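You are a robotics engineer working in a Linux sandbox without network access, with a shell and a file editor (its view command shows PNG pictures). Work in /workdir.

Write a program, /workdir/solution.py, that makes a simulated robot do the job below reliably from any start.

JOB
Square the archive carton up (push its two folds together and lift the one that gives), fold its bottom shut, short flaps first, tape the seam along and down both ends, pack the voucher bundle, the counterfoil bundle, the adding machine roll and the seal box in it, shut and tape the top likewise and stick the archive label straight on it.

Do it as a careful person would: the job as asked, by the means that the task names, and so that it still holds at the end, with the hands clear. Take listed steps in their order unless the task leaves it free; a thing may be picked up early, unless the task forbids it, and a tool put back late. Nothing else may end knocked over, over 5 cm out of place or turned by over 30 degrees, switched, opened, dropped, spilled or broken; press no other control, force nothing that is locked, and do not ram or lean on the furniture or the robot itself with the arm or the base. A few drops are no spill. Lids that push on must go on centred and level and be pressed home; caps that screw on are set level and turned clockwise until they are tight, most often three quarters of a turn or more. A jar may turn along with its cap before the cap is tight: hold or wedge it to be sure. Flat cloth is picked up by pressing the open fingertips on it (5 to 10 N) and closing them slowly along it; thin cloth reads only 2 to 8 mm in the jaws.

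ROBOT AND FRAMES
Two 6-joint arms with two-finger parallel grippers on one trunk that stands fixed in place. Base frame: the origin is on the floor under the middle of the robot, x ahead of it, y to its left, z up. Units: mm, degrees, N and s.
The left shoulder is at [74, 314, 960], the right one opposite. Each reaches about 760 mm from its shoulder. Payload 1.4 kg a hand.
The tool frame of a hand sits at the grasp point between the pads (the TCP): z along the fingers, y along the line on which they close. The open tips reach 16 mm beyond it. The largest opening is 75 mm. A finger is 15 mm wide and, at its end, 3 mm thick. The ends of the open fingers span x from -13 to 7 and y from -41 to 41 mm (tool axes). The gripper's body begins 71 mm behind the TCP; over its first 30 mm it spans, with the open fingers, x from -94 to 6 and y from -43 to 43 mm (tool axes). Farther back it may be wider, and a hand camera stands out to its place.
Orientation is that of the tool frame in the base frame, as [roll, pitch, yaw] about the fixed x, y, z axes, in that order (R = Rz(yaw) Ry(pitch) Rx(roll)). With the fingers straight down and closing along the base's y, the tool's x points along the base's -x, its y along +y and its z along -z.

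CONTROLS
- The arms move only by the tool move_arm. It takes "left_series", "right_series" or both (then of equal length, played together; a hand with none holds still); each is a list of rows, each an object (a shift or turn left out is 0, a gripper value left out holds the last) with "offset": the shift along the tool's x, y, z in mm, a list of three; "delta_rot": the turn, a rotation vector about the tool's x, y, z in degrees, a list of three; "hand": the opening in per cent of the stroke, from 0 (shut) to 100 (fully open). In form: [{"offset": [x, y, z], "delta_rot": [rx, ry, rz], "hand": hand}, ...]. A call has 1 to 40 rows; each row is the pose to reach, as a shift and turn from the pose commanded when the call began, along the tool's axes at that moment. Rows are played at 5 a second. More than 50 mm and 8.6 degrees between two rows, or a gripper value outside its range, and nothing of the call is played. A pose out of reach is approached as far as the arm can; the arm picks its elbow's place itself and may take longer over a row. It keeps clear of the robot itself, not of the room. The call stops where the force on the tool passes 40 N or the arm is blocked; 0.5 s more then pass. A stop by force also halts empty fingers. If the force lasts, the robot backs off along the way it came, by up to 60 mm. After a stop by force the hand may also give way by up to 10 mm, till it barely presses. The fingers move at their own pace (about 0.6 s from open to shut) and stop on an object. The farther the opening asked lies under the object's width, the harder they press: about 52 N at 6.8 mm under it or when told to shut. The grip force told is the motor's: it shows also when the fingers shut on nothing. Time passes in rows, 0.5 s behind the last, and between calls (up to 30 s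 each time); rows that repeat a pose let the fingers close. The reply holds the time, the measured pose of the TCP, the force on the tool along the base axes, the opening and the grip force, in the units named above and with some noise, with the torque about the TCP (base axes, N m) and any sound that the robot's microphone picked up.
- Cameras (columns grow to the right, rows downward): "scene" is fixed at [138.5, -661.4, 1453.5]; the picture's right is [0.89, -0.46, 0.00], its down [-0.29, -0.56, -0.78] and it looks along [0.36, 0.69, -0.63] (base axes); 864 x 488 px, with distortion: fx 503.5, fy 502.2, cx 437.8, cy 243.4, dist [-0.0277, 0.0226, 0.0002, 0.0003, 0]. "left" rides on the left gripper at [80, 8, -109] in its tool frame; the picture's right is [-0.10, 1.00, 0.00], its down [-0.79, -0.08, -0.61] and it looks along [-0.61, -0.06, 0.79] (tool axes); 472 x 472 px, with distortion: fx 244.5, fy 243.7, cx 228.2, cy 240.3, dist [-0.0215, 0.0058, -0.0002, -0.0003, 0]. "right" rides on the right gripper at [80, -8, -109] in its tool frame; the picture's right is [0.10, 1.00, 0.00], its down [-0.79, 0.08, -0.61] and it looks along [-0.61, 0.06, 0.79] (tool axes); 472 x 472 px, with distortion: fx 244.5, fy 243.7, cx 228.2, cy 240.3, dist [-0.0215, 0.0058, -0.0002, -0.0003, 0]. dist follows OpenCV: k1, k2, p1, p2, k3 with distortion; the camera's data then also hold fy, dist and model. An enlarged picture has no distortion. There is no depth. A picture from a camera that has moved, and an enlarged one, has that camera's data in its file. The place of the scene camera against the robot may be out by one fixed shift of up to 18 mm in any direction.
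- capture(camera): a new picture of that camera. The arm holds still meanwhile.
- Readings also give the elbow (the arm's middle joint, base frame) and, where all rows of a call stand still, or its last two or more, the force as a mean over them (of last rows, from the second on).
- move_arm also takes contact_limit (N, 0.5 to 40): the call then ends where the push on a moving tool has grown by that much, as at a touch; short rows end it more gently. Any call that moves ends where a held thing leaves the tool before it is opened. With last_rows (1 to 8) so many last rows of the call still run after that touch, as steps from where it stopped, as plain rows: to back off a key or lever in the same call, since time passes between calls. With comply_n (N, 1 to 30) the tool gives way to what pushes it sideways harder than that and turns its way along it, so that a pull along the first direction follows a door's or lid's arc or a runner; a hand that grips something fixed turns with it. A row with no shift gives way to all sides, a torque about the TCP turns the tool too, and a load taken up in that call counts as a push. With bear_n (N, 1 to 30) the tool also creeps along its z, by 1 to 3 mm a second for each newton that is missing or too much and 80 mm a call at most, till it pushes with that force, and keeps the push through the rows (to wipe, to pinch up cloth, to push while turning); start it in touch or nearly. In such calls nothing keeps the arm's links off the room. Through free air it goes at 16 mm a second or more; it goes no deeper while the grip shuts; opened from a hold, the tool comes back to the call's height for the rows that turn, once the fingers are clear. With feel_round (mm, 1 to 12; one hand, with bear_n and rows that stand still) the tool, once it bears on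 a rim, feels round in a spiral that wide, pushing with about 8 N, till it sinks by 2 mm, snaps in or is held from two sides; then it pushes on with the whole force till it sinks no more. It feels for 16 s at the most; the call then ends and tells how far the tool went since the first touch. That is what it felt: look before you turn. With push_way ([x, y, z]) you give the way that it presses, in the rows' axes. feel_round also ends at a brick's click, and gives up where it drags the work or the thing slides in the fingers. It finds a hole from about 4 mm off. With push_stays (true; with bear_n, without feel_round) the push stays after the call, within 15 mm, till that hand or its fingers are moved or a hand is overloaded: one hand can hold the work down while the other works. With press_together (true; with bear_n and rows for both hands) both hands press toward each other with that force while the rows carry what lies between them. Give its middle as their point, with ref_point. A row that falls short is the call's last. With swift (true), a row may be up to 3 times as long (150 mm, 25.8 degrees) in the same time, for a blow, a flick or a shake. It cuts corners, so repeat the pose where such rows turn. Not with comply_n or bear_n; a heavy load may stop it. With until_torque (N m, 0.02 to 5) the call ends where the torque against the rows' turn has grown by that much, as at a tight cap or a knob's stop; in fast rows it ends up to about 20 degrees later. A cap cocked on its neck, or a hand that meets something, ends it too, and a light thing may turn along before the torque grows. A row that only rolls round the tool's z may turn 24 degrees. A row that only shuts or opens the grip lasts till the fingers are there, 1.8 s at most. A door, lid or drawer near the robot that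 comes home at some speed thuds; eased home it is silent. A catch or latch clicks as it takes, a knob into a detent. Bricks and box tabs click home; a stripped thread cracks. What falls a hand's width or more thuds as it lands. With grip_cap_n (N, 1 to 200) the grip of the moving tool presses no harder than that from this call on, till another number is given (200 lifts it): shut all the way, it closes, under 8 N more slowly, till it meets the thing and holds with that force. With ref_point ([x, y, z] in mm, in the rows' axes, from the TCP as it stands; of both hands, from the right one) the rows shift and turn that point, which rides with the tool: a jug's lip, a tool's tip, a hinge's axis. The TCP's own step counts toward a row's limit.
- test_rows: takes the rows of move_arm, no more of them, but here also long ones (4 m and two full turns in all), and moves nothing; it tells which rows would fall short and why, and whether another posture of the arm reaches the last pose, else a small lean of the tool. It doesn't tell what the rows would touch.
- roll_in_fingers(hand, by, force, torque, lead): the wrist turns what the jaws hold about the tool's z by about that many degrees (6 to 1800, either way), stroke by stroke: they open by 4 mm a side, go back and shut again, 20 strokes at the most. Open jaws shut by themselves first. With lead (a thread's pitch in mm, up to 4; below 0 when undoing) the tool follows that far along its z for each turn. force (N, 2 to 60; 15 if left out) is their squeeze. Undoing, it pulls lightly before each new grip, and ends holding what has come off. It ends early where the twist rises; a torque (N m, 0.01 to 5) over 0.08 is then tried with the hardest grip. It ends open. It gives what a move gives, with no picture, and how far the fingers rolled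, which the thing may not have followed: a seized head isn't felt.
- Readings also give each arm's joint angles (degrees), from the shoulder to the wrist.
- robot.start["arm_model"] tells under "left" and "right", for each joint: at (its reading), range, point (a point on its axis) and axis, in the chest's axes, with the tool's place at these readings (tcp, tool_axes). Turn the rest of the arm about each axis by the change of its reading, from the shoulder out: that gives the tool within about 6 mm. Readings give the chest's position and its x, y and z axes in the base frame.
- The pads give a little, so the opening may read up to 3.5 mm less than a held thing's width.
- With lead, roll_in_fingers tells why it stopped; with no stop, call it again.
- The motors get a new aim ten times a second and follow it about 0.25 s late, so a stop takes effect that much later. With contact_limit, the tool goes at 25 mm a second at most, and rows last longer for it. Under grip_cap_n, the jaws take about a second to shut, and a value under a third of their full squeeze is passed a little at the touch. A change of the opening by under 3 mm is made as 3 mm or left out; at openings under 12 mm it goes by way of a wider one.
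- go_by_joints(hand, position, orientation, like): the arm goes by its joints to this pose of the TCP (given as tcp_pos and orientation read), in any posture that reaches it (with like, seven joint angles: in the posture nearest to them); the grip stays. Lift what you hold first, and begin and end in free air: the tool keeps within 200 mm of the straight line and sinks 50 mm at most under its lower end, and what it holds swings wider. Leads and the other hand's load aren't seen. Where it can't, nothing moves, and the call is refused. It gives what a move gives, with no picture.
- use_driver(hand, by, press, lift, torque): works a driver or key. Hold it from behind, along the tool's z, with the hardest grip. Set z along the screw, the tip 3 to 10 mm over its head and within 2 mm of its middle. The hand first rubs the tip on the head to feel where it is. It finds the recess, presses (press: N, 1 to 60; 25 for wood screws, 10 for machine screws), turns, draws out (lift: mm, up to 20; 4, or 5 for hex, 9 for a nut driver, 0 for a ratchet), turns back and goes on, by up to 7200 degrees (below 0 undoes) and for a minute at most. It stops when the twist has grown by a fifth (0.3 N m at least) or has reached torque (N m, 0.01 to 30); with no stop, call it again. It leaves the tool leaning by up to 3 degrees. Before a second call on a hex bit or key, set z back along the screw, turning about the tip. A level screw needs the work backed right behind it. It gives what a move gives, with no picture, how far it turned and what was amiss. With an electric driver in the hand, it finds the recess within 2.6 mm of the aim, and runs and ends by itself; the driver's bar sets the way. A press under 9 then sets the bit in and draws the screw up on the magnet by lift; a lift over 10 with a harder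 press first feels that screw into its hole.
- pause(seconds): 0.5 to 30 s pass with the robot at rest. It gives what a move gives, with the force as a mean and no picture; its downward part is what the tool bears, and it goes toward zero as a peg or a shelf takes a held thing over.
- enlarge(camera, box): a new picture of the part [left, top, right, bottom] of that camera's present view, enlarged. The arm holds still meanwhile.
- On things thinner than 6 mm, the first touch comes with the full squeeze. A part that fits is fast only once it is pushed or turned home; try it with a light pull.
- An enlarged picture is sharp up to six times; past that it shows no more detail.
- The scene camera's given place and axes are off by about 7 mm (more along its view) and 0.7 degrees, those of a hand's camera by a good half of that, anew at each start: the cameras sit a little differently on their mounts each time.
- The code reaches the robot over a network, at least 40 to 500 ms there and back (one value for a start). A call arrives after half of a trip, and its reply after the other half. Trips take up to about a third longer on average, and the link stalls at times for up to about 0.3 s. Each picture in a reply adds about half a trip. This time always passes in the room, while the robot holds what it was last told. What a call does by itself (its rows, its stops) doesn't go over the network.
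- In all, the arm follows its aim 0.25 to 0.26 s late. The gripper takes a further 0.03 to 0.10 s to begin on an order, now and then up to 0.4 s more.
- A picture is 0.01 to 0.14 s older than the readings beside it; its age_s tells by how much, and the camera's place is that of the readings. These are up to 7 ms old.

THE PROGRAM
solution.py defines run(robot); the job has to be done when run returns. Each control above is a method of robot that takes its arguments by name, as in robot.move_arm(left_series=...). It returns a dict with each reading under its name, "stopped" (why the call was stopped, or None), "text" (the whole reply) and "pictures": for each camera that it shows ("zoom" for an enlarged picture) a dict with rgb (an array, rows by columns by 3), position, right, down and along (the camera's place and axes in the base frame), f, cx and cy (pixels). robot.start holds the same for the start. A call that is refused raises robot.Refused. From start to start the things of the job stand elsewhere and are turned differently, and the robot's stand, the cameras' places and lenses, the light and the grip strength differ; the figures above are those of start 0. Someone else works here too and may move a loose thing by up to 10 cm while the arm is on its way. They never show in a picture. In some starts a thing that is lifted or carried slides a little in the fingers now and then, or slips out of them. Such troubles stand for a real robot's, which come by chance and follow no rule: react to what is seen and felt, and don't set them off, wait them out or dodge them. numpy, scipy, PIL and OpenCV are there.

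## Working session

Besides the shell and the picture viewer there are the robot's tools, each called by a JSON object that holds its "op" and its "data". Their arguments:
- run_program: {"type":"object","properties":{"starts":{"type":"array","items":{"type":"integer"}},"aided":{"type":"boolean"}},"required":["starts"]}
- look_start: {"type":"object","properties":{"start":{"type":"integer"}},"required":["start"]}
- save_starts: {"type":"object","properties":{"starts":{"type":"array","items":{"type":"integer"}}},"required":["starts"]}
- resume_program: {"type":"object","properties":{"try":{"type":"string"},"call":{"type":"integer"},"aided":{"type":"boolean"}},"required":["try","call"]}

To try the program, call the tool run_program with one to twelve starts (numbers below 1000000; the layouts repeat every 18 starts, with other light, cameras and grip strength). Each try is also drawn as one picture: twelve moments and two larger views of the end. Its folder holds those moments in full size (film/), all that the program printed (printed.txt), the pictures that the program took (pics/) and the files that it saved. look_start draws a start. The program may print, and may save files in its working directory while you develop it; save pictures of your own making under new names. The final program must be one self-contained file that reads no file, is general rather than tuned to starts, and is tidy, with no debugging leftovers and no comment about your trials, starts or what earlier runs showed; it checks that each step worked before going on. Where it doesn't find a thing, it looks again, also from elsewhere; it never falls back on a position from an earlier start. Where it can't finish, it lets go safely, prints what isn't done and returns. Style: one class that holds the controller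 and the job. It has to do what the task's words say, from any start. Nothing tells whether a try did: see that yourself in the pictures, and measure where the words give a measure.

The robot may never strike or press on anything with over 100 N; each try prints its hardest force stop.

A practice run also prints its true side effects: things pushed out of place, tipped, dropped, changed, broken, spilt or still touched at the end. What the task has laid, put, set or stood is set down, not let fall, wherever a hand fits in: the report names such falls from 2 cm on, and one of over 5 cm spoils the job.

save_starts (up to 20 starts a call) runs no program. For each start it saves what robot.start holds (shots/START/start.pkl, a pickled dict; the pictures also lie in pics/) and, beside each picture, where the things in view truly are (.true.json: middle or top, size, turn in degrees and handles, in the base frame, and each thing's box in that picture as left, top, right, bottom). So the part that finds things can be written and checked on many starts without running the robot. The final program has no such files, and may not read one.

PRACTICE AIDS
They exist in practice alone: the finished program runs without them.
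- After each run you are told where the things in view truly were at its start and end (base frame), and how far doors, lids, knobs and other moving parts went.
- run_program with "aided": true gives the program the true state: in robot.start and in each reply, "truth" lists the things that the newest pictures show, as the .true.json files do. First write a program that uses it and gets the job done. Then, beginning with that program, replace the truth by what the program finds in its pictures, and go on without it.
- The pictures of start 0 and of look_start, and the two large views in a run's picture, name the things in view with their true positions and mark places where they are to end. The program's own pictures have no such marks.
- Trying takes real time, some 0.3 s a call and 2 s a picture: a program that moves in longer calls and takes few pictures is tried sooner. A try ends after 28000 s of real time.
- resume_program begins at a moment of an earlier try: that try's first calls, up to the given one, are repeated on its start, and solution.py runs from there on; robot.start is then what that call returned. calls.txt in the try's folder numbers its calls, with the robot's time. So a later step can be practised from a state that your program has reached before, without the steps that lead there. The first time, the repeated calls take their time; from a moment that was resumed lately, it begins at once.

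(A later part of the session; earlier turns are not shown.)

```bash
cd /workdir; cat src/g_tape.py src/z_tail.py; cat dev/wrap.py dev/res.sh dev/full.sh dev/lg.sh
```

```text
    # ------------------------------------------------------------------ taping and labelling

    def take_gun(self):
        arm, to_tool = self.arms['right'], inverse(GUN_GRASP)
        tool = self.hover('gun', 'right', 25, lambda p: p @ GUN_GRASP, 42, 75)
        self.grasp('gun', 'right', tool, 22)
        arm.load = Load('gun', np.c_[apply(to_tool, GUN_BALLS[:, :3]), GUN_BALLS[:, 3]], 3.9,
                        apply(to_tool, (-125, 45, 0)), to_tool[:3, 3], tool)
        self.move(right=[shifted(tool, z=40), turned(shifted(tool, -10, 0, 130), (0, -25, 0))], speed=100)

    def lay_tape(self):
        """Roll the tape up the right end, along the seam and down the left end, while the left hand holds the flaps."""
        lid = self.places['carton'] @ frame(z=LID)
        axes, wall, top, end = lid[:3, :3], 1, 2, 122

        def gun(y, z, lean):
            return lid @ pose(rot(x=-lean) @ facing((-1, 0, 0), (0, 0, -1)), (0, y, z)) @ GUN_GRASP

        def roll(y, z, lean, push=(0, 0), on=None, firm=True):
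            if firm:
                self.firm('right', None if on is None else axes[:, on])
            self.move(right=gun(y, z, lean), speed=40, spin=20, least=3, push={'right': axes @ (0, *push)})
            return (inverse(lid) @ self.where('right') @ inverse(GUN_GRASP))[1:3, 3]

        def straddle(z):
            return lid @ pose(leaning(-90, 32), (0, 65, z), (2, 0, 14))

        def aside(z):
            return lid @ pose(leaning(-152, 48, -75), (58, 40, z), TIP)

        self.travel(right=gun(-165, -18, -8))
        self.travel(straddle(75), opening={'left': 60})
        self.move(straddle(32), speed=60, push={'left': (0, 0, -3)})
        self.move(straddle(2), speed=40, push={'left': (0, 0, -15)})
        self.add_obstacle('carton', lid, ((-78, -115, DESK - lid[2, 3]), (78, 115, 0)))

        roll(-end - 18, -46, -8)
        roll(-end - 10, -46, -8)
        roll(-end, -46, -8, (1.5, 0))
        lid = lid @ frame(y=np.clip(roll(-end, -45, -8, (5.5, 0), wall)[0] + end, -10, 10))
        for z in (-32, -19, -6):
            roll(-end, z, -8, (5.5, 0), wall)
        roll(-end, -4, -8, (.5, 0), firm=False)
        roll(-end - 2, 18, -4, firm=False)
        roll(-105.5, 19, 0)
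        roll(-104.5, 12.5, 0, (0, -1.5))
        roll(-103.5, 12.5, 0, (0, -6), top)
        for y in (-72, -42, -12):
            roll(y, 12.5, 0, (1, -6), top)

        self.move([shifted(self.goal('left'), *axes @ (20, 20, 30)), aside(25)], push=FREE, opening=SHUT)
        self.move(aside(1), speed=50, push={'left': (0, 0, -2)})
        self.press({'left': (0, 0, -15)})
        for y, lean in ((18, 3), (48, 8), (76, 18), (88, 32), (95, 47), (101, 47), (105.5, 47)):
            roll(y, 12.5, lean, (0, -5.5), top)
        roll(107.5, 12.5, 47, (0, -1), firm=False)
        for out in (0, 6, 12, 18):
            if roll(end + out, -2, 47, (0, -.5), firm=False)[1] < 0:
                break
        roll(end + 2, -8, 47, (-2, 0), firm=False)
        for z, lean in ((-10, 47), (-22, 49), (-34, 52), (-46, 52)):
            roll(end + 2, z, lean, (-6, 0), wall)
        roll(end + 2, -46, 38, (-3, 0), wall)
        roll(end + 4, -46, 30, (-1, 0), wall)
        roll(end + 30, -30, 30, firm=False)
        roll(end + 40, 40, 30)
        self.move([aside(16), shifted(aside(70), y=40)], push=FREE)

    def tape_shows(self):
        """Whether the latest pictures show something other than bare card all along the seam and down both ends."""
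        carton, across = self.places['carton'], np.linspace(-12, 12, 5)

        def shows(shot, spot, normal):
            rows = [apply(carton, spot + np.outer(across + x, (1, 0, 0))) for x in (0, -50, 50)]
            pixels = project(shot, rows).astype(np.float32)
            rgb, free = (cv2.remap(image, pixels, None, cv2.INTER_LINEAR) for image in (shot.rgb, shot.free))
            if not free.all() or unit(shot.pose[:3, 3] - rows[0][2]) @ carton[:3, :3] @ normal < .2:
                return None
            seam, *sides = np.log(np.median(rgb + 1., axis=1))
            return abs(seam - np.mean(sides, axis=0)).max() > .18

        spots = [((0, y, LID), (0, 0, 1)) for y in np.linspace(-100, 100, 6)]
        spots += [((0, side * 113, LID - down), (0, side, 0)) for side in (-1, 1) for down in (14, 28)]
        views = [[shows(shot, *spot) for shot in self.latest] for spot in spots]
        return all(any(seen) or False not in seen for seen in views)

    def tape(self, bottom):
        """Turn the carton so that both hands reach the seam, tape it, and turn the carton back."""
        for _ in range(3):
            self.swivel(59)
            self.persist(self.take_gun)
            self.attempt(self.lay_tape)
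            self.persist(self.put_back, 'right')
            shapes = tube_shape(TAPED, bottom), tube_shape(FOLDED, bottom)
            if self.find('carton', [(shape, self.places['carton']) for shape in shapes]) == 0:
                self.swivel(0)
                if self.tape_shows():
                    return
        raise RuntimeError('the tape does not cover the seam')

    def tape_bottom(self):
        self.tape(OPEN)

    def tape_top(self):
        self.tape(TAPED)

    def laying(self, y, z):
        """The pose that holds the label's near end at (y, z) over the seam, with the label hanging toward the left."""
        label = pose(rot(z=90) @ rot(y=40), (0, y, LID + z), (-57, 0, 0))
        return self.places['carton'] @ label @ inverse(self.places['label in hand'])

    def take_label(self):
        """Lift the label's free end, pinch it, bring it over the carton and see how it hangs in the fingers."""
        def pinch(p, swing):
            return p @ pose(leaning(0, 45, 90) @ rot(y=swing), (-55, 0, -2), (0, 0, 4))

        swing = self.best((0, 8, -8, 16, -16, 24, -24), lambda swing: self.strain(
            'right', [backed(pinch(self.places['label'], swing), back) for back in (35, 0)], -99))
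        tool = self.hover('label', 'right', 10, lambda p: pinch(p, swing), 22, 50)
        self.move(right=[backed(tool, 35), tool], speed=50)
        self.firm('right')
        self.move(right=[tool, shifted(tool, 4, 0, 15), shifted(tool, 10, 0, 29)], speed=30, least=2)
        self.grip('right', 0)
        del self.obstacles['label']
        self.move(right=[shifted(tool, 14, 0, 70), shifted(tool, 14, 0, 130)], speed=50)
        held = inverse(pinch(frame(), swing)) @ pose(rot(y=55), (-55, 0, -2), (-58, 0, 0))
        self.places['label in hand'] = held
        for attempt in range(3):
            view = self.viewpoints(['left'], apply(self.places['carton'], (0, 0, LID + 40)), 260, attempt)
            self.travel(view['left'], self.laying(-30, 110), {'left': 0})
            label, score = self.locate([self.capture('left')], LABEL_SHAPE, self.where('right') @ held, 20, 25)
            if score > .55:
                self.places['label in hand'] = inverse(self.where('right')) @ label
                return
        raise RuntimeError('the label is not in the fingers')

    def stick_label(self):
        """Lay the label along the seam from its far end on, and press it down."""
        lid = self.places['carton'] @ frame(z=LID)

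        def dab(*places):
            for y in places:
                above, on = (lid @ pose(leaning(-80, 28), (0, y, z), TIP) for z in (14, 0))
                self.move([shifted(self.goal('left'), z=14), above, on], speed=60, push=FREE)
                self.press({'left': (0, 0, -7)})

        self.persist(self.take_label)
        for way in (((-31, 100),), ((-31, 88),), ((-31, 74), (-39, 58), (-48, 38), (-54, 22), (-56, 15))):
            self.firm('right')
            self.move(right=[self.laying(*at) for at in way], speed=30)
        self.move(right=self.laying(-56, 17), push={'right': (0, 0, -.1)})
        self.travel(lid @ pose(leaning(-80, 28), (0, 46, 30), TIP))
        dab(46, 24, 2)
        self.grip('right', 11)
        self.move(right=self.laying(-86, 24), speed=20, push=FREE)
        self.move(right=self.laying(-125, 75), speed=80)
        dab(-22, -44)
        self.move(shifted(self.goal('left'), z=40), speed=60, push=FREE)
        aim = lid @ frame(z=2, yaw=90)
        self.find('label', [(LABEL_SHAPE, aim)], HANDS, 20)
        if (apart(aim, self.places['label']) > (25, 7)).any():
            raise RuntimeError('the label does not sit straight')

    # ------------------------------------------------------------------ the job

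    def steps(self):
        return (('look round', self.look_round), ('square the carton up', self.square_up),
                ('stand it on its top', self.stand_tube), ('fold its bottom shut', self.fold_bottom),
                ('tape its bottom', self.tape_bottom), ('turn it over', self.turn_over), ('pack the goods', self.pack),
                ('fold its top shut', self.fold_top), ('tape its top', self.tape_top),
                ('stick the label on', self.stick_label))

    def run(self):
        steps = self.steps()
        for i, (name, step) in enumerate(steps):
            try:
                step()
            except (RuntimeError, self.robot.Refused) as trouble:
                print(f'Could not {name}: {trouble}. Not done:', ', '.join(name for name, _ in steps[i:]))
                self.let_go()
                break
        for hand in HANDS:
            self.attempt(self.put_back, hand)
        any(self.attempt(self.travel, PARKED, PARKED) for _ in range(2))


def run(robot):
    CartonJob(robot).run()
"""dev wrapper: logging, truth, saved pictures, resume"""
import sys,os,pickle,copy,time,traceback
sys.path.insert(0,'/workdir/dev')
from job import *
from PIL import Image
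np.set_printoptions(suppress=True,linewidth=170,precision=1)
class Dev(CartonJob):
    def __init__(s,robot,resume=None):
        s.n=0; s.t=0; s.truth={}; s.logf=open('log.txt','w'); s.shots=[]; s.finds=[]; s.hist={}; s.t0=time.time()
        if resume:
            d=pickle.load(open(f'/workdir/runs/{resume[0]}/state.pkl','rb'))
            s.__dict__.update(d[resume[1]]); s.hist={k:v for k,v in d.items() if k<=resume[1]}; s.robot=robot; s.note(robot.start)
        else: super().__init__(robot)
    def log(s,*a): print(f'[{s.n} t={s.t:.0f} w={time.time()-s.t0:.0f}]',*a,file=s.logf,flush=True)
    def mark(s,tag=''):
        s.hist[s.n]=copy.deepcopy({k:v for k,v in s.__dict__.items() if k not in('robot','logf','hist','shots','t0','finds','latest')}); s.log('MARK',tag)
        pickle.dump(s.hist,open('state.pkl','wb'))
    def close(s):
        s.mark('END'); pickle.dump(s.shots,open('shots.pkl','wb')); pickle.dump(s.finds,open('finds.pkl','wb'))
    def note(s,r):
        super().note(r); s.t=r.get('time',s.t)
        for t in r.get('truth') or []: s.truth[t['name'].replace('archive carton ','')]=dict(t,n=s.n)
    def call(s,name,**kw):
        s.n+=1
        try: r=super().call(name,**kw)
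        except RuntimeError as e: s.log('STOP',name,str(e)[:200]); s.status(); raise
        except Exception as e: s.n-=1; s.log('REFUSED',name,e); raise
        extra=[l for l in r['text'].split('\n') if not l.startswith(('left_','right_','time','chest','left joints','right joints','taken')) and 'times; it has' not in l and not l.startswith('stops so far')]
        if r['stopped'] or extra: s.log(name,'STOP' if r['stopped'] else '',extra or r['stopped'])
        return r
    def read_picture(s,camera,picture):
        p=super().read_picture(camera,picture); p.n=s.n; p.truth=copy.deepcopy(s.truth); s.shots.append(p); return p
    def status(s,tag='',hs=HANDS):
        for h in ([hs] if isinstance(hs,str) else hs):
            a=s.arms[h]; s.log(tag,h[0],'p',s.where(h)[:3,3],'lag',s.goal(h)[:3,3]-s.where(h)[:3,3],round(apart(s.goal(h),s.where(h))[1],1),'F',a.force,'op',a.opening)
    def angles(s,tag=''):
        t=s.truth.get('archive carton',{})
        s.log(tag,'carton',t.get('centre'),t.get('yaw'),t.get('tilt'),t.get('n'),' '.join(k.replace(' flap','').replace(' bottom','B').replace(' top','T').replace(' wall','W')+'=%d'%v['now']+('' if v['n']==s.n else '?') for k,v in sorted(s.truth.items()) if 'now' in v and 'drawer' not in k))
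    def find(s,name,options,*a,**k):
        i=super().find(name,options,*a,**k); p=s.places[name]
        t=s.truth.get({'carton':'archive carton','label':'archive label','gun':'red tape gun'}.get(name,name))
        if t:
            c=vec(*t['centre']); y=t['yaw']
            if name=='carton' and p[2,3]<760 and 'back wall' in s.truth:
                b=s.truth['back wall']; t=dict(t,n=b['n']); c=vec(*b['centre'])+p[:3,1]*150
            if name=='carton' and 790<c[2]<890: c=min((c+rot(z=y+k*90)@vec(76,0,0) for k in (1,3)),key=lambda v:np.linalg.norm((v-p[:3,3])[:2]))
            if name=='gun': p=p@frame(-141,51)
            s.log('FOUND',name,i,p[:3,3],round(yaw_of(p),1),'err',(p[:3,3]-c)[:2],round((yaw_of(p)-y+45)%90-45,1),'age',s.n-t['n'])
        if name=='carton': s.angles()
        return i
    def search(s,shots,options,turn):
        r=super().search(shots,options,turn); s.log('score %.2f'%r[0],r[1],'from guess',apart(r[2],options[r[1]][1]))
        s.finds.append((s.n,[h.n for h in shots],options,turn,r)); return r
    def let_go(s):
        s.log('TROUBLE',traceback.format_exc().strip().split('\n')[-1][:200],[(x.name,x.lineno) for x in traceback.extract_tb(sys.exc_info()[2])[1:4]]); super().let_go()
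    def take_label(s):
        super().take_label(); h=s.places['label in hand']; s.log('HELD',h[:3,3],h[:3,0]*100)
    def tape_shows(s):
        r=super().tape_shows(); s.log('TAPE',r); return r
    def move(s,*a,**k):
        f=sys._getframe(1)
        while f.f_code.co_name in('press','approach','roll','dab','lift'): f=f.f_back
        try: super().move(*a,**k)
        finally:
            hs=[h for i,h in enumerate(HANDS) if k.get(h) is not None or len(a)>i and a[i] is not None]
            s.log(f'{f.f_code.co_name}:{f.f_lineno}',*[f"{h[0]} p{s.where(h)[:3,3].round()} lag{(s.goal(h)[:3,3]-s.where(h)[:3,3]).round()} F{s.arms[h].force.round()} o{s.arms[h].opening:.0f}" for h in hs])
            if f.f_code.co_name not in('lay_tape','grasp','stow','take_gun','put_back','stick_label','take_label'): s.angles('   ')
    def go(s,first=None,last=None):
        steps=s.steps(); names=[f.__name__ for _,f in steps]; done=[]
        try:
            for n,f in steps[names.index(first) if first else 0:names.index(last)+1 if last else None]:
                s.mark(f.__name__); f(); done.append(f.__name__)
            s.travel(PARKED,PARKED)
        except Exception as e:
            s.log('FAIL',traceback.format_exc()); print('FAIL in',f.__name__,repr(e)[:150])
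        finally: s.close()
class Fake:
    """dry run: perfect arms, blank pictures"""
    class Refused(Exception): pass
    def __init__(s,start=16):
        s.start=pickle.load(open(f'/workdir/shots/{start}/start.pkl','rb')); s.pics=s.start['pictures']; s.k=CartonJob(s); s.t=0
        s.q=both(lambda h:s.k.arms[h].q); s.op=both(lambda h:75.); s.cmd=both(lambda h:s.k.arms[h].command)
        s.told=both(lambda h:s.k.read_picture(h,s.pics[h]).told)
        for a in s.k.arms.values(): a.flex=0
    def rep(s):
        r={'stopped':None,'text':'time','time':s.t,'pictures':{}}
        for h in HANDS: r.update({h+'_tcp_pos':0,h+'_joint angles':np.insert(s.q[h],2,0),h+'_wrist_force':[0,0,0],h+'_opening':s.op[h]})
        return r
    def move_arm(s,**kw):
        for h in HANDS:
            if h+'_series' in kw:
                prev=M0=s.cmd[h]; n=len(kw[h+'_series']); assert n<=40
                for row in kw[h+'_series']:
                    cur=M0@pose(rot(*row['delta_rot']),row['offset']); g=apart(prev,cur); prev=cur; assert g[0]<=50 and g[1]<=8.6,g
                    s.q[h]=s.k.inverse_kinematics(h,cur,s.q[h])[0]; s.op[h]=row.get('hand',s.op[h]/.75)*.75
                s.cmd[h]=cur
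        s.t+=n/5+.8
        return s.rep()
    def go_by_joints(s,hand,position,orientation,like):
        s.cmd[hand]=pose(Rotation.from_euler('xyz',orientation,degrees=True).as_matrix(),position); return s.rep()
    def pause(s,seconds): s.t+=seconds; return s.rep()
    def capture(s,camera):
        C=s.k.read_pose(camera,s.q[camera])@s.told[camera]; s.t+=.5
        return {'stopped':None,'text':'taken','pictures':{camera:dict(s.pics[camera],position=C[:3,3],right=C[:3,0],down=C[:3,1],along=C[:3,2])}}
    def enlarge(s,camera,box): s.t+=.5; return {'stopped':None,'text':'taken','pictures':{'zoom':s.pics[camera]}}
#!/bin/bash
# res.sh run call first last
cat > /workdir/solution.py <<F
import sys
sys.path.insert(0,'/workdir/dev')
from wrap import *
def run(robot):
    Dev(robot,('$1',$2)).go('$3',${4:+'$4'})
F
bash /workdir/dev/build.sh
#!/bin/bash
cat > /workdir/solution.py <<G
import sys
sys.path.insert(0,'/workdir/dev')
from wrap import *
def run(robot):
    Dev(robot).go($1)
G
bash /workdir/dev/build.sh
#!/bin/bash
# compact log: lg.sh run [pattern-from]
sed -E 's/ w=[0-9]+\]/]/; s/\.([] ])/\1/g; s/  +/ /g; s/\[ /[/g; s/ (front|back|left|right)[BT]=-?0\??//g' /workdir/runs/$1/log.txt | awk -v p="$2" 'p==""||$0~p{f=1} f' | cut -c1-${W:-170}
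```

```bash
cd /workdir; W=200 bash dev/lg.sh 085_start60 'MARK fold_top' | head -70; ls runs/085_start60 runs/085_start60/film | head -40
```

```text
[287 t=608] MARK fold_top
[289 t=616] fold_short_flaps:1205 l p[433 94 909] lag[0 -4 -1] F[-1 1 -1] o0 r p[436 -158 908] lag[1 3 0] F[0 -2 0] o0
[289 t=616] carton [511.0, -29.0, 797.0] -90.0 90 289 backB=90? backT=1 backW=92? frontB=90? leftB=90 leftT=1 leftW=87 rightB=90 rightT=2 rightW=87
[290 t=617] fold:1198 l p[430 71 906] lag[3 -1 -1] F[0 5 2] o0 r p[437 -135 907] lag[-1 0 -2] F[-3 -4 1] o0
[290 t=617] carton [511.0, -29.0, 797.0] -90.0 90 290 backB=90? backT=1 backW=92 frontB=90? leftB=89 leftT=23 leftW=87 rightB=90 rightT=22 rightW=87
[291 t=618] fold:1198 l p[431 48 890] lag[3 1 3] F[1 3 4] o0 r p[436 -111 891] lag[0 -2 2] F[1 -3 4] o0
[291 t=618] carton [511.0, -29.0, 797.0] -90.0 90 291 backB=90? backT=1 backW=92 frontB=90? leftB=89 leftT=50 leftW=87 rightB=89 rightT=49 rightW=87
[292 t=620] fold:1198 l p[431 37 868] lag[3 -4 5] F[-0 3 4] o0 r p[435 -100 869] lag[1 2 4] F[-1 -3 3] o0
[292 t=620] carton [511.0, -29.0, 797.0] -90.0 90 292 backB=90? backW=92 frontB=90? leftB=89 leftT=80 leftW=87 rightB=89 rightT=76 rightW=87
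[293 t=622] fold:1198 l p[431 31 842] lag[4 -4 11] F[-3 1 3] o0 r p[433 -98 845] lag[3 7 8] F[0 2 4] o0
[293 t=622] carton [511.0, -29.0, 797.0] -90.0 90 293 backB=90? backW=92 frontB=90? leftB=89 leftT=108 leftW=87 rightB=89 rightT=103 rightW=87
[294 t=623] fold:1198 r p[435 -97 824] lag[1 2 1] F[-1 1 3] o0
[294 t=623] carton [511.0, -29.0, 797.0] -90.0 90 294 backB=90 backW=92 frontB=90? leftB=89 leftT=108 leftW=87 rightB=89 rightT=123 rightW=87
[295 t=625] fold:1198 r p[437 -110 808] lag[-1 4 1] F[-1 1 2] o0
[295 t=625] carton [511.0, -29.0, 797.0] -90.0 90 295 backB=90 backW=92 frontB=90? leftB=89 leftT=108 leftW=87 rightB=89 rightT=143 rightW=87
[296 t=628] fold:1198 r p[436 -123 800] lag[0 3 0] F[1 2 1] o0
[296 t=628] carton [511.0, -29.0, 797.0] -90.0 90 296 backB=90 backW=92 frontB=90? leftB=89 leftT=108 leftW=87 rightB=89 rightT=160 rightW=87
[297 t=631] fold_short_flaps:1209 r p[437 -157 936] lag[-1 0 5] F[-1 0 -1] o0
[297 t=631] carton [511.0, -29.0, 797.0] -90.0 90 297 backB=90 backW=92 frontB=90 leftB=89 leftT=108 leftW=87 rightB=89? rightT=90 rightW=87?
[299 t=636] plough:1227 r p[534 -37 915] lag[-3 -1 -7] F[-0 -0 1] o0
[299 t=636] carton [511.0, -29.0, 797.0] -90.0 90 299 backB=90 backW=92 frontB=90 leftB=89 leftT=108 leftW=87 rightB=89? rightT=90 rightW=87?
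[300 t=638] plough:1230 r p[513 -37 912] lag[-3 -1 -7] F[4 -1 4] o0
[300 t=638] carton [511.0, -29.0, 797.0] -90.0 90 300 backB=90 backW=92 frontB=90 frontT=13 leftB=89 leftT=108 leftW=87 rightB=89? rightT=90 rightW=87?
[301 t=639] plough:1230 r p[503 -36 913] lag[-13 -3 -16] F[5 -1 6] o0
[301 t=639] carton [503.0, -29.0, 797.0] -91.0 90 301 backB=90 backW=92 frontB=90 frontT=15 leftB=89 leftT=108 leftW=87 rightB=89? rightT=90 rightW=87?
[302 t=641] plough:1230 r p[491 -36 909] lag[-19 -2 -27] F[1 -2 10] o0
[302 t=641] carton [503.0, -29.0, 797.0] -91.0 90 302 backB=90 backW=92 frontB=90 frontT=24 leftB=89 leftT=108 leftW=87 rightB=89? rightT=90 rightW=87?
[303 t=642] fold:1253 l p[434 56 922] lag[-0 1 1] F[0 -1 -1] o0
[303 t=642] carton [503.0, -29.0, 797.0] -91.0 90 303 backB=90? backW=92 frontB=90 frontT=24 leftB=89 leftT=88 leftW=87 rightB=89? rightT=90 rightW=87
[305 t=649] plough:1227 l p[333 -37 923] lag[2 -0 -10] F[-2 4 4] o0
[305 t=649] carton [503.0, -29.0, 797.0] -91.0 90 305 backB=90 backT=3 backW=92 frontB=90 frontT=24 leftB=89? leftT=88 leftW=87 rightB=89? rightT=90 rightW=87
[306 t=650] plough:1230 l p[358 -36 917] lag[-3 -1 -7] F[-5 2 5] o0
[306 t=650] carton [503.0, -29.0, 797.0] -91.0 90 306 backB=90 backT=20 backW=92 frontB=90 frontT=25 leftB=89? leftT=88 leftW=87 rightB=89? rightT=90 rightW=87
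[307 t=652] plough:1230 l p[379 -36 905] lag[-3 -0 -4] F[-4 1 3] o0
[307 t=652] carton [503.0, -29.0, 797.0] -91.0 90 307 backB=90 backT=38 backW=92 frontB=90 frontT=25 leftB=89? leftT=88 leftW=87? rightB=89 rightT=90 rightW=87
[308 t=653] plough:1230 l p[388 -36 897] lag[6 -0 -11] F[-9 2 9] o0
[308 t=653] carton [504.0, -30.0, 797.0] -92.0 90 308 backB=90 backT=46 backW=92 frontB=90 frontT=25 leftB=89? leftT=88 leftW=87? rightB=89 rightT=90 rightW=87
[309 t=655] STOP move_arm stopped in row 2 (right hand): the arm was blocked; the commanded pose is now the measured one
[309 t=655] l p [388.5 -38.2 905.7] lag [0 0 0] 0.0 F [-0.4 0.9 3.5] op 0.0
[309 t=655] r p [504.5 -39.8 922.4] lag [0 0 0] 0.0 F [-0.5 -1.3 1.9] op 0.0
[309 t=655] plough:1230 l p[389 -38 906] lag[0 0 0] F[-0 1 4] o0 r p[505 -40 922] lag[0 0 0] F[-0 -1 2] o0
[309 t=655] carton [513.0, -35.0, 797.0] -94.0 90 309 backB=90 backT=39 backW=92 frontB=90? frontT=11 leftB=89? leftT=87 leftW=87 rightB=89 rightT=90 rightW=87
[309 t=655] TROUBLE RuntimeError: stopped in row 2 (right hand): the arm was blocked; the commanded pose is now the measured one [('fold', 1255), ('fold_long_flaps', 1234), ('plough', 1230)]
[310 t=657] let_go:1004 l p[388 -39 906] lag[1 1 0] F[-1 -0 3] o0
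[310 t=657] carton [513.0, -35.0, 797.0] -94.0 90 310 backB=90 backT=39 backW=92 frontB=90? frontT=11 leftB=89? leftT=87 leftW=87 rightB=89 rightT=90 rightW=87
[311 t=659] let_go:1008 l p[384 -15 972] lag[-5 -0 11] F[1 -0 -1] o0
[311 t=659] carton [513.0, -35.0, 797.0] -94.0 90 311 backB=90? backT=22 backW=92 frontB=90 frontT=11 leftB=89? leftT=87 leftW=87 rightB=89 rightT=90 rightW=87
[312 t=660] let_go:1004 r p[504 -40 922] lag[0 -0 0] F[1 -0 2] o0
[312 t=660] carton [513.0, -35.0, 797.0] -94.0 90 312 backB=90? backT=22 backW=92 frontB=90 frontT=11 leftB=89? leftT=87 leftW=87 rightB=89 rightT=90 rightW=87
[313 t=662] let_go:1008 r p[474 -64 979] lag[6 1 15] F[-3 -0 -1] o0
[313 t=662] carton [513.0, -35.0, 797.0] -94.0 90 313 backB=90 backT=22 backW=92 frontB=90 frontT=12 leftB=89? leftT=87 leftW=87 rightB=89? rightT=90 rightW=87
[319 t=668] score 0.40 0 from guess [1.2 5.1]
[319 t=668] FOUND carton 0 [438.6 -32.7 797.3] -4.4 err [1.4 -3 ] -0.4 age 0
[319 t=668] carton [513.0, -35.0, 797.0] -94.0 90 319 backB=90? backT=22 backW=92 frontB=90? frontT=12 leftB=89 leftT=87 leftW=87 rightB=89? rightT=90 rightW=87
[319 t=668] MARK tape_top
[321 t=678] twist:1166 l p[546 49 831] lag[-7 -1 -3] F[5 -2 -0] o0 r p[335 -114 829] lag[2 2 -1] F[-3 -1 1] o0
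[321 t=678] carton [507.0, -34.0, 797.0] -91.0 90 321 backB=90 backT=23 backW=92 frontB=90? frontT=13 leftB=89 leftT=87 leftW=87 rightB=89? rightT=90 rightW=87
[322 t=680] twist:1167 l p[546 49 831] lag[-7 -1 -3] F[2 -1 0] o0 r p[335 -114 829] lag[2 2 -1] F[-2 -1 1] o0
[322 t=680] carton [507.0, -34.0, 797.0] -91.0 90 322 backB=90 backT=23 backW=92 frontB=90? frontT=13 leftB=89 leftT=87 leftW=87 rightB=89? rightT=90 rightW=87
[323 t=684] twist:1168 l p[414 98 830] lag[-5 -4 -2] F[2 1 -0] o0 r p[470 -162 829] lag[-0 8 -0] F[-3 -2 0] o0
[323 t=684] carton [478.0, 29.0, 797.0] -28.0 90 323 backB=90 backT=25 backW=92 frontB=90? frontT=14 leftB=89 leftT=87 leftW=87 rightB=89? rightT=90 rightW=87
[324 t=686] twist:1170 l p[413 98 829] lag[-5 -4 -1] F[1 1 1] o0 r p[470 -162 828] lag[0 8 0] F[-1 -2 -0] o0
[324 t=686] carton [478.0, 29.0, 797.0] -28.0 90 324 backB=90 backT=25 backW=92 frontB=90? frontT=14 leftB=89 leftT=87 leftW=87 rightB=89? rightT=90 rightW=87
[325 t=687] twist:1171 l p[420 122 897] lag[2 -1 1] F[-1 0 -1] o0 r p[455 -181 896] lag[0 0 2] F[-1 1 -1] o0
[325 t=687] carton [478.0, 29.0, 797.0] -28.0 90 325 backB=90 backT=22 backW=92 frontB=90? frontT=12 leftB=89? leftT=87 leftW=87 rightB=89? rightT=90 rightW=87
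[329 t=690] score 0.35 0 from guess [12.4 1.9]
[329 t=690] FOUND carton 0 [446.9 -40.3 797.3] 60.9 err [4.6 -2.2] -1.1 age 0
[329 t=690] carton [478.0, 29.0, 797.0] -28.0 90 329 backB=90 backT=22 backW=92 frontB=90? frontT=12 leftB=89 leftT=87 leftW=87 rightB=89? rightT=90 rightW=87?
[332 t=697] score 0.47 0 from guess [2.9 0.2]
[332 t=697] FOUND gun 0 [560.4 -372.4 791 ] -90.3 err [2.4 -2.4] -0.3 age 0
runs/085_start60:
calls.txt
film
film.png
finds.pkl
log.txt
pics
printed.txt
shots.pkl
solution.py
state.pkl

runs/085_start60/film:
00_0s.png
01_35s.png
02_92s.png
03_118s.png
04_150s.png
05_201s.png
06_264s.png
07_330s.png
08_410s.png
09_515s.png
10_676s.png
11_826s.png
```

```bash
cd /workdir; for s in 55 56 58 61 66; do echo == $s; W=200 bash dev/lg.sh 085_start$s 'MARK fold_top' | sed -n '1,36p' | grep -E 'carton|STOP|TROUBLE' | sed -E 's/carton \[[^]]*\]//' | cut -c1-120; done
```

```text
== 55
[290 t=577]  -91.0 90 290 backB=90? backT=1 backW=92 frontB=90? leftB=89 leftW=87 manila folder cover=0? rightB=89 right
[291 t=578]  -91.0 90 291 backB=90? backT=1 backW=92 frontB=90? leftB=89 leftT=17 leftW=87 manila folder cover=0? rightB
[292 t=579]  -91.0 90 292 backB=90? backT=1 backW=92 frontB=90? leftB=89 leftT=45 leftW=87 manila folder cover=0? rightB
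[293 t=581]  -91.0 90 293 backB=90? backW=92 frontB=90? leftB=89 leftT=76 leftW=87 manila folder cover=0? rightB=89 righ
[294 t=582]  -91.0 90 294 backB=90? backW=92 frontB=90? leftB=89 leftT=104 leftW=87 manila folder cover=0? rightB=89 rig
[295 t=584]  -91.0 90 295 backB=90 backW=92 frontB=90? leftB=89 leftT=104 leftW=87 manila folder cover=0? rightB=89 righ
[296 t=585]  -91.0 90 296 backB=90 backW=92 frontB=90? leftB=89 leftT=104 leftW=87 manila folder cover=0? rightB=89 righ
[297 t=588]  -91.0 90 297 backB=90 backW=92 frontB=90? leftB=89 leftT=104 leftW=87 manila folder cover=0? rightB=89 righ
[298 t=592]  -91.0 90 298 backB=90 backW=92 frontB=90 leftB=89 leftT=105 leftW=87 manila folder cover=0? rightB=89? righ
[300 t=596]  -91.0 90 300 backB=90 backW=92 frontB=90 leftB=89 leftT=105 leftW=87 manila folder cover=0? rightB=89? righ
[301 t=597]  -91.0 90 301 backB=90 backW=92 frontB=90 frontT=11 leftB=89 leftT=105 leftW=87 manila folder cover=0? right
[302 t=599]  -91.0 90 302 backB=90 backW=92 frontB=90 frontT=25 leftB=89 leftT=105 leftW=87 manila folder cover=0? right
[303 t=600]  -91.0 90 303 backB=90 backW=92 frontB=90 frontT=37 leftB=89 leftT=106 leftW=87 manila folder cover=0? right
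[304 t=602]  -91.0 90 304 backB=90? backW=92 frontB=90 frontT=45 leftB=89? leftT=88 leftW=87 manila folder cover=0? righ
[306 t=607]  -91.0 90 306 backB=90? backT=1 backW=92 frontB=90 frontT=53 leftB=89? leftT=88 leftW=87 manila folder cover
[307 t=609]  -91.0 90 307 backB=90? backT=15 backW=92 frontB=90 frontT=54 leftB=89? leftT=88 leftW=87 manila folder cove
[308 t=610]  -91.0 90 308 backB=90? backT=33 backW=92 frontB=90 frontT=54 leftB=89? leftT=88 leftW=87 manila folder cove
== 56
[290 t=549]  -91.0 90 290 backB=90? backW=92 frontB=90? frontT=1 leftB=89 leftW=87 rightB=89 rightT=4 rightW=87 white-cl
[291 t=550]  -91.0 90 291 backB=90? backW=92 frontB=90? frontT=1 leftB=89 leftT=17 leftW=87 rightB=89 rightT=26 rightW=8
[292 t=551]  -91.0 90 292 backB=90? backW=92 frontB=90? frontT=1 leftB=89 leftT=45 leftW=87 rightB=89 rightT=53 rightW=8
[293 t=553]  -91.0 90 293 backB=90? backW=92 frontB=90? leftB=89 leftT=75 leftW=87 rightB=89 rightT=82 rightW=87 white-c
[294 t=554]  -91.0 90 294 backB=90? backW=92 frontB=90? leftB=89 leftT=107 leftW=87 rightB=89 rightT=104 rightW=87 white
[295 t=555]  -91.0 90 295 backB=90 backW=92 frontB=90 leftB=89 leftT=107 leftW=87 rightB=89 rightT=121 rightW=87 white-c
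[296 t=556]  -91.0 90 296 backB=90 backW=92 frontB=90 leftB=89 leftT=107 leftW=87 rightB=89 rightT=139 rightW=87 white-c
[297 t=560]  -91.0 90 297 backB=90 backW=92? frontB=90 leftB=89 leftT=108 leftW=87 rightB=89 rightT=154 rightW=87 white-
[298 t=563]  -91.0 90 298 backB=90 backW=92 frontB=90 leftB=89 leftT=108 leftW=87 rightB=89? rightT=87 rightW=87? white-
[300 t=567]  -91.0 90 300 backB=90 backW=92 frontB=90 leftB=89 leftT=108 leftW=87 rightB=89? rightT=87 rightW=87? white-
[301 t=568]  -93.0 90 301 backB=90 backW=92 frontB=90 frontT=11 leftB=89 leftT=108 leftW=87 rightB=89 rightT=87 rightW=8
[302 t=570]  -93.0 90 302 backB=90 backW=92 frontB=90 frontT=19 leftB=89 leftT=108 leftW=87 rightB=89 rightT=87 rightW=8
[303 t=571]  -93.0 90 303 backB=90 backW=92 frontB=90 frontT=34 leftB=89 leftT=108 leftW=87 rightB=89 rightT=87 rightW=8
[304 t=572]  -93.0 90 304 backB=90? backW=92 frontB=90 frontT=34 leftB=89 leftT=88 leftW=87 rightB=89 rightT=87 rightW=8
[306 t=578]  -93.0 90 306 backB=90? backT=1 backW=92 frontB=90 frontT=46 leftB=89 leftT=88 leftW=87 rightB=89 rightT=87 
[307 t=579]  -93.0 90 307 backB=90? backT=16 backW=92 frontB=90 frontT=47 leftB=89 leftT=88 leftW=87 rightB=89 rightT=87
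[308 t=581]  -93.0 90 308 backB=90 backT=34 backW=92 frontB=90 frontT=48 leftB=89 leftT=88 leftW=87 rightB=89? rightT=88
== 58
[299 t=569]  -92.0 90 299 backB=90? backT=-1 backW=92? frontB=90? leftB=89 leftT=1 leftW=87 rightB=89 rightT=2 rightW=87
[300 t=570]  -92.0 90 300 backB=90? backT=-1 backW=92 frontB=90? leftB=89 leftT=21 leftW=87 rightB=89 rightT=23 rightW=8
[301 t=572]  -92.0 90 301 backB=90? backT=-1 backW=92 frontB=90? leftB=89 leftT=50 leftW=87 rightB=89 rightT=52 rightW=8
[302 t=573]  -92.0 90 302 backB=90? backT=-1 backW=92 frontB=90? leftB=89 leftT=78 leftW=87 rightB=89 rightT=79 rightW=8
[303 t=574]  -92.0 90 303 backB=90? backT=-1 backW=92 frontB=90? leftB=89 leftT=100 leftW=87 rightB=89 rightT=106 rightW
[304 t=576]  -92.0 90 304 backB=90 backT=-1? backW=92 frontB=90 leftB=89 leftT=100 leftW=87 rightB=89 rightT=123 rightW=
[305 t=577]  -92.0 90 305 backB=90 backT=-1? backW=92 frontB=90 leftB=89 leftT=100 leftW=87 rightB=89 rightT=142 rightW=
[306 t=580]  -92.0 90 306 backB=90 backT=-1 backW=92? frontB=90? leftB=89 leftT=100 leftW=87 rightB=89 rightT=160 rightW
[307 t=583]  -92.0 90 307 backB=90 backT=-1 backW=92 frontB=90 leftB=89 leftT=100 leftW=87 rightB=89? rightT=90 rightW=8
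[309 t=588]  -92.0 90 309 backB=90 backT=-1 backW=92 frontB=90 leftB=89 leftT=100 leftW=87 rightB=89? rightT=90 rightW=8
[310 t=589]  -92.0 90 310 backB=90 backT=-1 backW=92 frontB=90 frontT=11 leftB=89 leftT=100 leftW=87 rightB=89? rightT=9
[311 t=590]  -92.0 90 311 backB=90 backT=-1 backW=92 frontB=90 frontT=24 leftB=89 leftT=100 leftW=87 rightB=89? rightT=9
[312 t=592]  -92.0 90 312 backB=90 backT=-1 backW=92 frontB=90 frontT=49 leftB=89 leftT=100 leftW=87 rightB=89? rightT=9
[313 t=593]  -92.0 90 313 backB=90? backT=-1 backW=92 frontB=90 frontT=52 leftB=89? leftT=88 leftW=87 rightB=89 rightT=9
[315 t=599]  -92.0 90 315 backB=90 backT=1 backW=92 frontB=90 frontT=55 leftB=89? leftT=88 leftW=87 rightB=89? rightT=90
[316 t=600]  -92.0 90 316 backB=90 backT=16 backW=92 frontB=90 frontT=56 leftB=89? leftT=88 leftW=87 rightB=89? rightT=9
[317 t=601]  -92.0 90 317 backB=90 backT=34 backW=92 frontB=90 frontT=56 leftB=89? leftT=88 leftW=87 rightB=89? rightT=9
== 61
[289 t=526]  -90.0 90 289 backB=90 backW=92 frontB=90? frontT=1 leftB=89 leftW=87 rightB=90? rightT=1 rightW=87
[290 t=527]  -90.0 90 290 backB=90 backW=92 frontB=90? frontT=1 leftB=89 leftT=17 leftW=87 rightB=90? rightT=19 rightW=8
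[291 t=528]  -90.0 90 291 backB=90 backW=92 frontB=90? frontT=1 leftB=89 leftT=47 leftW=87 rightB=90? rightT=48 rightW=8
[292 t=529]  -90.0 90 292 backB=90 backW=92 frontB=90? leftB=89 leftT=74 leftW=87 rightB=90? rightT=73 rightW=87
[293 t=530]  -90.0 90 293 backB=90 backW=92 frontB=90? leftB=89 leftT=100 leftW=87 rightB=90? rightT=101 rightW=87
[294 t=532]  -90.0 90 294 backB=90 backW=92 frontB=90? leftB=89 leftT=100 leftW=87 rightB=90? rightT=122 rightW=87
[295 t=533]  -90.0 90 295 backB=90 backW=92 frontB=90 leftB=89 leftT=100 leftW=87 rightB=90? rightT=143 rightW=87
[296 t=536]  -90.0 90 296 backB=90 backW=92? frontB=90 leftB=89 leftT=100 leftW=87 rightB=90? rightT=161 rightW=87
[297 t=539]  -90.0 90 297 backB=90 backW=92 frontB=90 leftB=89 leftT=100 leftW=87 rightB=90? rightT=90 rightW=87?
[299 t=543]  -90.0 90 299 backB=90 backW=92 frontB=90 leftB=89 leftT=100 leftW=87 rightB=90? rightT=90 rightW=87?
[300 t=544]  -90.0 90 300 backB=90 backW=92 frontB=90 frontT=12 leftB=89 leftT=100 leftW=87 rightB=90? rightT=90 rightW=
[301 t=546]  -90.0 90 301 backB=90 backW=92 frontB=90 frontT=25 leftB=89 leftT=100 leftW=87 rightB=90? rightT=90 rightW=
[302 t=547]  -90.0 90 302 backB=90 backW=92 frontB=90 frontT=51 leftB=89 leftT=100 leftW=87 rightB=90? rightT=90 rightW=
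[303 t=548]  -90.0 90 303 backB=90 backW=92 frontB=90 frontT=52 leftB=89? leftT=88 leftW=87 rightB=90? rightT=90 rightW=
[305 t=554]  -90.0 90 305 backB=90 backT=1 backW=92 frontB=90 frontT=54 leftB=89? leftT=88 leftW=87 rightB=90? rightT=90
[306 t=555]  -90.0 90 306 backB=90 backT=15 backW=92 frontB=90 frontT=54 leftB=89? leftT=88 leftW=87 rightB=90? rightT=9
[307 t=556]  -90.0 90 307 backB=90 backT=32 backW=92 frontB=90 frontT=55 leftB=89? leftT=88 leftW=87 rightB=90? rightT=9
== 66
[279 t=574]  -90.0 90 279 backB=90? backT=1 backW=92 frontB=90? leftB=90 leftT=2 leftW=87 manila folder cover=0? rightB=
[280 t=576]  -90.0 90 280 backB=90? backT=1 backW=92 frontB=90? leftB=90 leftT=21 leftW=87 manila folder cover=0? rightB
[281 t=577]  -90.0 90 281 backB=90? backT=1 backW=92 frontB=90? leftB=89 leftT=51 leftW=87 manila folder cover=0? rightB
[282 t=579]  -90.0 90 282 backB=90? backW=92 frontB=90? leftB=89 leftT=80 leftW=87 manila folder cover=0? rightB=89 righ
[283 t=580]  -90.0 90 283 backB=90? backW=92 frontB=90? leftB=89 leftT=107 leftW=87 manila folder cover=0? rightB=89 rig
[284 t=582]  -90.0 90 284 backB=90 backW=92 frontB=90? leftB=89 leftT=108 leftW=87 manila folder cover=0? rightB=89 righ
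[285 t=583]  -90.0 90 285 backB=90 backW=92 frontB=90? leftB=89 leftT=108 leftW=87 manila folder cover=0? rightB=89 righ
[286 t=586]  -90.0 90 286 backB=90 backW=92 frontB=90? leftB=89 leftT=109 leftW=87 manila folder cover=0? rightB=89 righ
[287 t=590]  -90.0 90 287 backB=90 backW=92 frontB=90 leftB=89 leftT=109 leftW=87 manila folder cover=0? rightB=89? righ
[289 t=594]  -90.0 90 289 backB=90 backW=92 frontB=90 leftB=89 leftT=109 leftW=87 manila folder cover=0? rightB=89? righ
[290 t=596]  -90.0 90 290 backB=90 backW=92 frontB=90 frontT=12 leftB=89 leftT=109 leftW=87 manila folder cover=0? right
[291 t=597]  -92.0 90 291 backB=90 backW=92 frontB=90 frontT=17 leftB=89 leftT=108 leftW=87 manila folder cover=0? right
[292 t=599]  -92.0 90 292 backB=90 backW=92 frontB=90 frontT=24 leftB=89 leftT=108 leftW=87 manila folder cover=0? right
[293 t=600]  -92.0 90 293 backB=90? backW=92 frontB=90 frontT=24 leftB=89 leftT=88 leftW=87 manila folder cover=0? right
[295 t=606]  -92.0 90 295 backB=90 backT=3 backW=92 frontB=90 frontT=25 leftB=89? leftT=88 leftW=87 manila folder cover=
[296 t=608]  -92.0 90 296 backB=90 backT=18 backW=92 frontB=90 frontT=25 leftB=89? leftT=88 leftW=87 manila folder cover
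[297 t=610]  -92.0 90 297 backB=90 backT=38 backW=92 frontB=90 frontT=25 leftB=89? leftT=88 leftW=87? manila folder cove
```

```bash
cd /workdir; cat dev/off.py; W=160 bash dev/lg.sh 085_start54 'MARK pack' | grep -vE '^\[[0-9]+ t=[0-9]+\] carton' | head -50
```

```text
"""offline helpers"""
import sys,glob; sys.path.insert(0,'/workdir/dev')
from wrap import *
SURV={int(f.split('start')[1]):f for f in glob.glob('/workdir/runs/07[34]_start*')}
class NoRobot:
    start=None
def load(run):
    if isinstance(run,int): run=SURV[run]
    elif not run.startswith('/'): run='/workdir/runs/'+run
    c=CartonJob.__new__(CartonJob); h=pickle.load(open(run+'/state.pkl','rb')); c.__dict__.update(h[max(h)]); c.hist=h
    return c,pickle.load(open(run+'/shots.pkl','rb'))
def show(ims,cols=2,out='/workdir/sheet.png',w=None):
    if w: ims=[cv2.resize(i,(w,int(i.shape[0]*w/i.shape[1])),interpolation=cv2.INTER_AREA) for i in ims]
    ims=[np.dstack([i]*3) if i.ndim==2 else i for i in ims]
    H=max(i.shape[0] for i in ims); W=max(i.shape[1] for i in ims)
    ims=[np.pad(i,((0,H-i.shape[0]),(0,W-i.shape[1]),(0,0))) for i in ims]
    while len(ims)%cols: ims.append(ims[0]*0)
    cv2.imwrite(out,np.vstack([np.hstack(ims[i:i+cols]) for i in range(0,len(ims),cols)])[:,:,::-1].astype(np.uint8))
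def draw(shot,pts,k=1,col=(255,0,255),im=None,gamma=.7):
    if im is None: im=cv2.resize((255*(shot.rgb/255.)**gamma).astype(np.uint8),None,fx=k,fy=k,interpolation=cv2.INTER_CUBIC)
    for u in project(shot,np.reshape(pts,(-1,3))):
        if abs(u).max()<2000: cv2.circle(im,(int(round(u[0]*k+(k-1)/2)),int(round(u[1]*k+(k-1)/2))),1,col,-1)
    return im
def pics(run,pick,k=1,cols=3,w=472,shape=None,p=None):
    c,shots=load(run); S=[s for s in shots if pick(s)]
    ims=[]
    for s in S:
        pts=np.zeros((0,3))
        if shape is not None: pts=apply(p,samples(shape,apply(inverse(p),s.pose[:3,3]),6)[0][:,:3])
        im=draw(s,pts,k); cv2.putText(im,f'{s.camera} {s.n}',(5,20),0,.6,(255,255,0),1); ims.append(im)
    show(ims,cols,w=w); return c,S
[224 t=403] MARK pack
[227 t=411] score 0.34 0 from guess [1.9 0 ]
[230 t=416] score 0.56 0 from guess [1.2 0.5]
[230 t=416] FOUND voucher bundle 0 [453.5 287.6 762 ] -91.5 err [7.5 5.6] 1.5 age 0
[233 t=420] score 0.35 0 from guess [3 0.5]
[236 t=424] score 0.59 0 from guess [0.8 0 ]
[236 t=424] FOUND voucher bundle 0 [453.4 286.9 762 ] -91.5 err [7.4 4.9] 1.5 age 0
[239 t=429] score 0.35 0 from guess [2.3 0.5]
[242 t=433] score 0.59 0 from guess [0.7 0.3]
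[242 t=433] FOUND voucher bundle 0 [453.5 287.6 762 ] -91.8 err [7.5 5.6] 1.2 age 0
[245 t=437] score 0.34 0 from guess [3 0.5]
[248 t=442] score 0.58 0 from guess [0.8 0.5]
[248 t=442] FOUND voucher bundle 0 [453.1 286.9 762 ] -91.3 err [7.1 4.9] 1.7 age 0
[248 t=442] TROUBLE RuntimeError: the voucher bundle does not stay in its place [('pack_good', 1358), ('take_good', 1323), ('hover', 1269)]
[251 t=446] score 0.36 0 from guess [42.2 90.2]
[254 t=451] score 0.59 0 from guess [1.1 0.5]
[254 t=451] FOUND voucher bundle 0 [453.1 288 762 ] -91.8 err [7.1 6 ] 1.2 age 0
[257 t=455] score 0.35 0 from guess [3.8 2.6]
[260 t=459] score 0.58 0 from guess [0.8 0.5]
[260 t=459] FOUND voucher bundle 0 [453.1 287.2 762 ] -91.3 err [7.1 5.2] 1.7 age 0
[263 t=464] score 0.35 0 from guess [2.8 1.1]
[266 t=468] score 0.56 0 from guess [0.8 1.1]
[266 t=468] FOUND voucher bundle 0 [453.8 286.9 762 ] -92.4 err [7.8 4.9] 0.6 age 0
[269 t=473] score 0.34 0 from guess [4.5 2.1]
[272 t=477] score 0.60 0 from guess [0.4 0.5]
[272 t=477] FOUND voucher bundle 0 [453.5 286.9 762 ] -91.8 err [7.5 4.9] 1.2 age 0
[272 t=477] TROUBLE RuntimeError: the voucher bundle does not stay in its place [('pack_good', 1358), ('take_good', 1323), ('hover', 1269)]
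[275 t=481] score 0.34 0 from guess [3.8 1.6]
[278 t=486] score 0.61 0 from guess [0 0]
[278 t=486] FOUND voucher bundle 0 [453.5 286.9 762 ] -91.8 err [7.5 4.9] 1.2 age 0
[281 t=490] score 0.36 0 from guess [1.2 0.5]
[284 t=494] score 0.59 0 from guess [0.7 0 ]
[284 t=494] FOUND voucher bundle 0 [453.5 287.6 762 ] -91.8 err [7.5 5.6] 1.2 age 0
[287 t=499] score 0.34 0 from guess [3.7 2.1]
[290 t=503] score 0.58 0 from guess [0 0.5]
[290 t=503] FOUND voucher bundle 0 [453.5 287.6 762 ] -91.3 err [7.5 5.6] 1.7 age 0
[293 t=508] score 0.35 0 from guess [3 1.1]
[296 t=512] score 0.57 0 from guess [0.4 0 ]
[296 t=512] FOUND voucher bundle 0 [453.1 287.6 762 ] -91.3 err [7.1 5.6] 1.7 age 0
[296 t=512] TROUBLE RuntimeError: the voucher bundle does not stay in its place [('pack_good', 1358), ('take_good', 1323), ('hover', 1269)]
[299 t=516] score 0.34 0 from guess [2.7 1.1]
[302 t=521] score 0.57 0 from guess [0.6 1.1]
[302 t=521] FOUND voucher bundle 0 [453.5 287.2 762 ] -92.4 err [7.5 5.2] 0.6 age 0
[305 t=525] score 0.34 0 from guess [3.7 2.6]
[308 t=530] score 0.57 0 from guess [0.7 0.5]
[308 t=530] FOUND voucher bundle 0 [453.5 286.5 762 ] -91.8 err [7.5 4.5] 1.2 age 0
[311 t=534] score 0.35 0 from guess [5.2 0 ]
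[314 t=539] score 0.58 0 from guess [0.8 0.5]
[314 t=539] FOUND voucher bundle 0 [453.1 287.2 762 ] -91.3 err [7.1 5.2] 1.7 age 0
[317 t=543] score 0.35 0 from guess [41.3 90.2]
```

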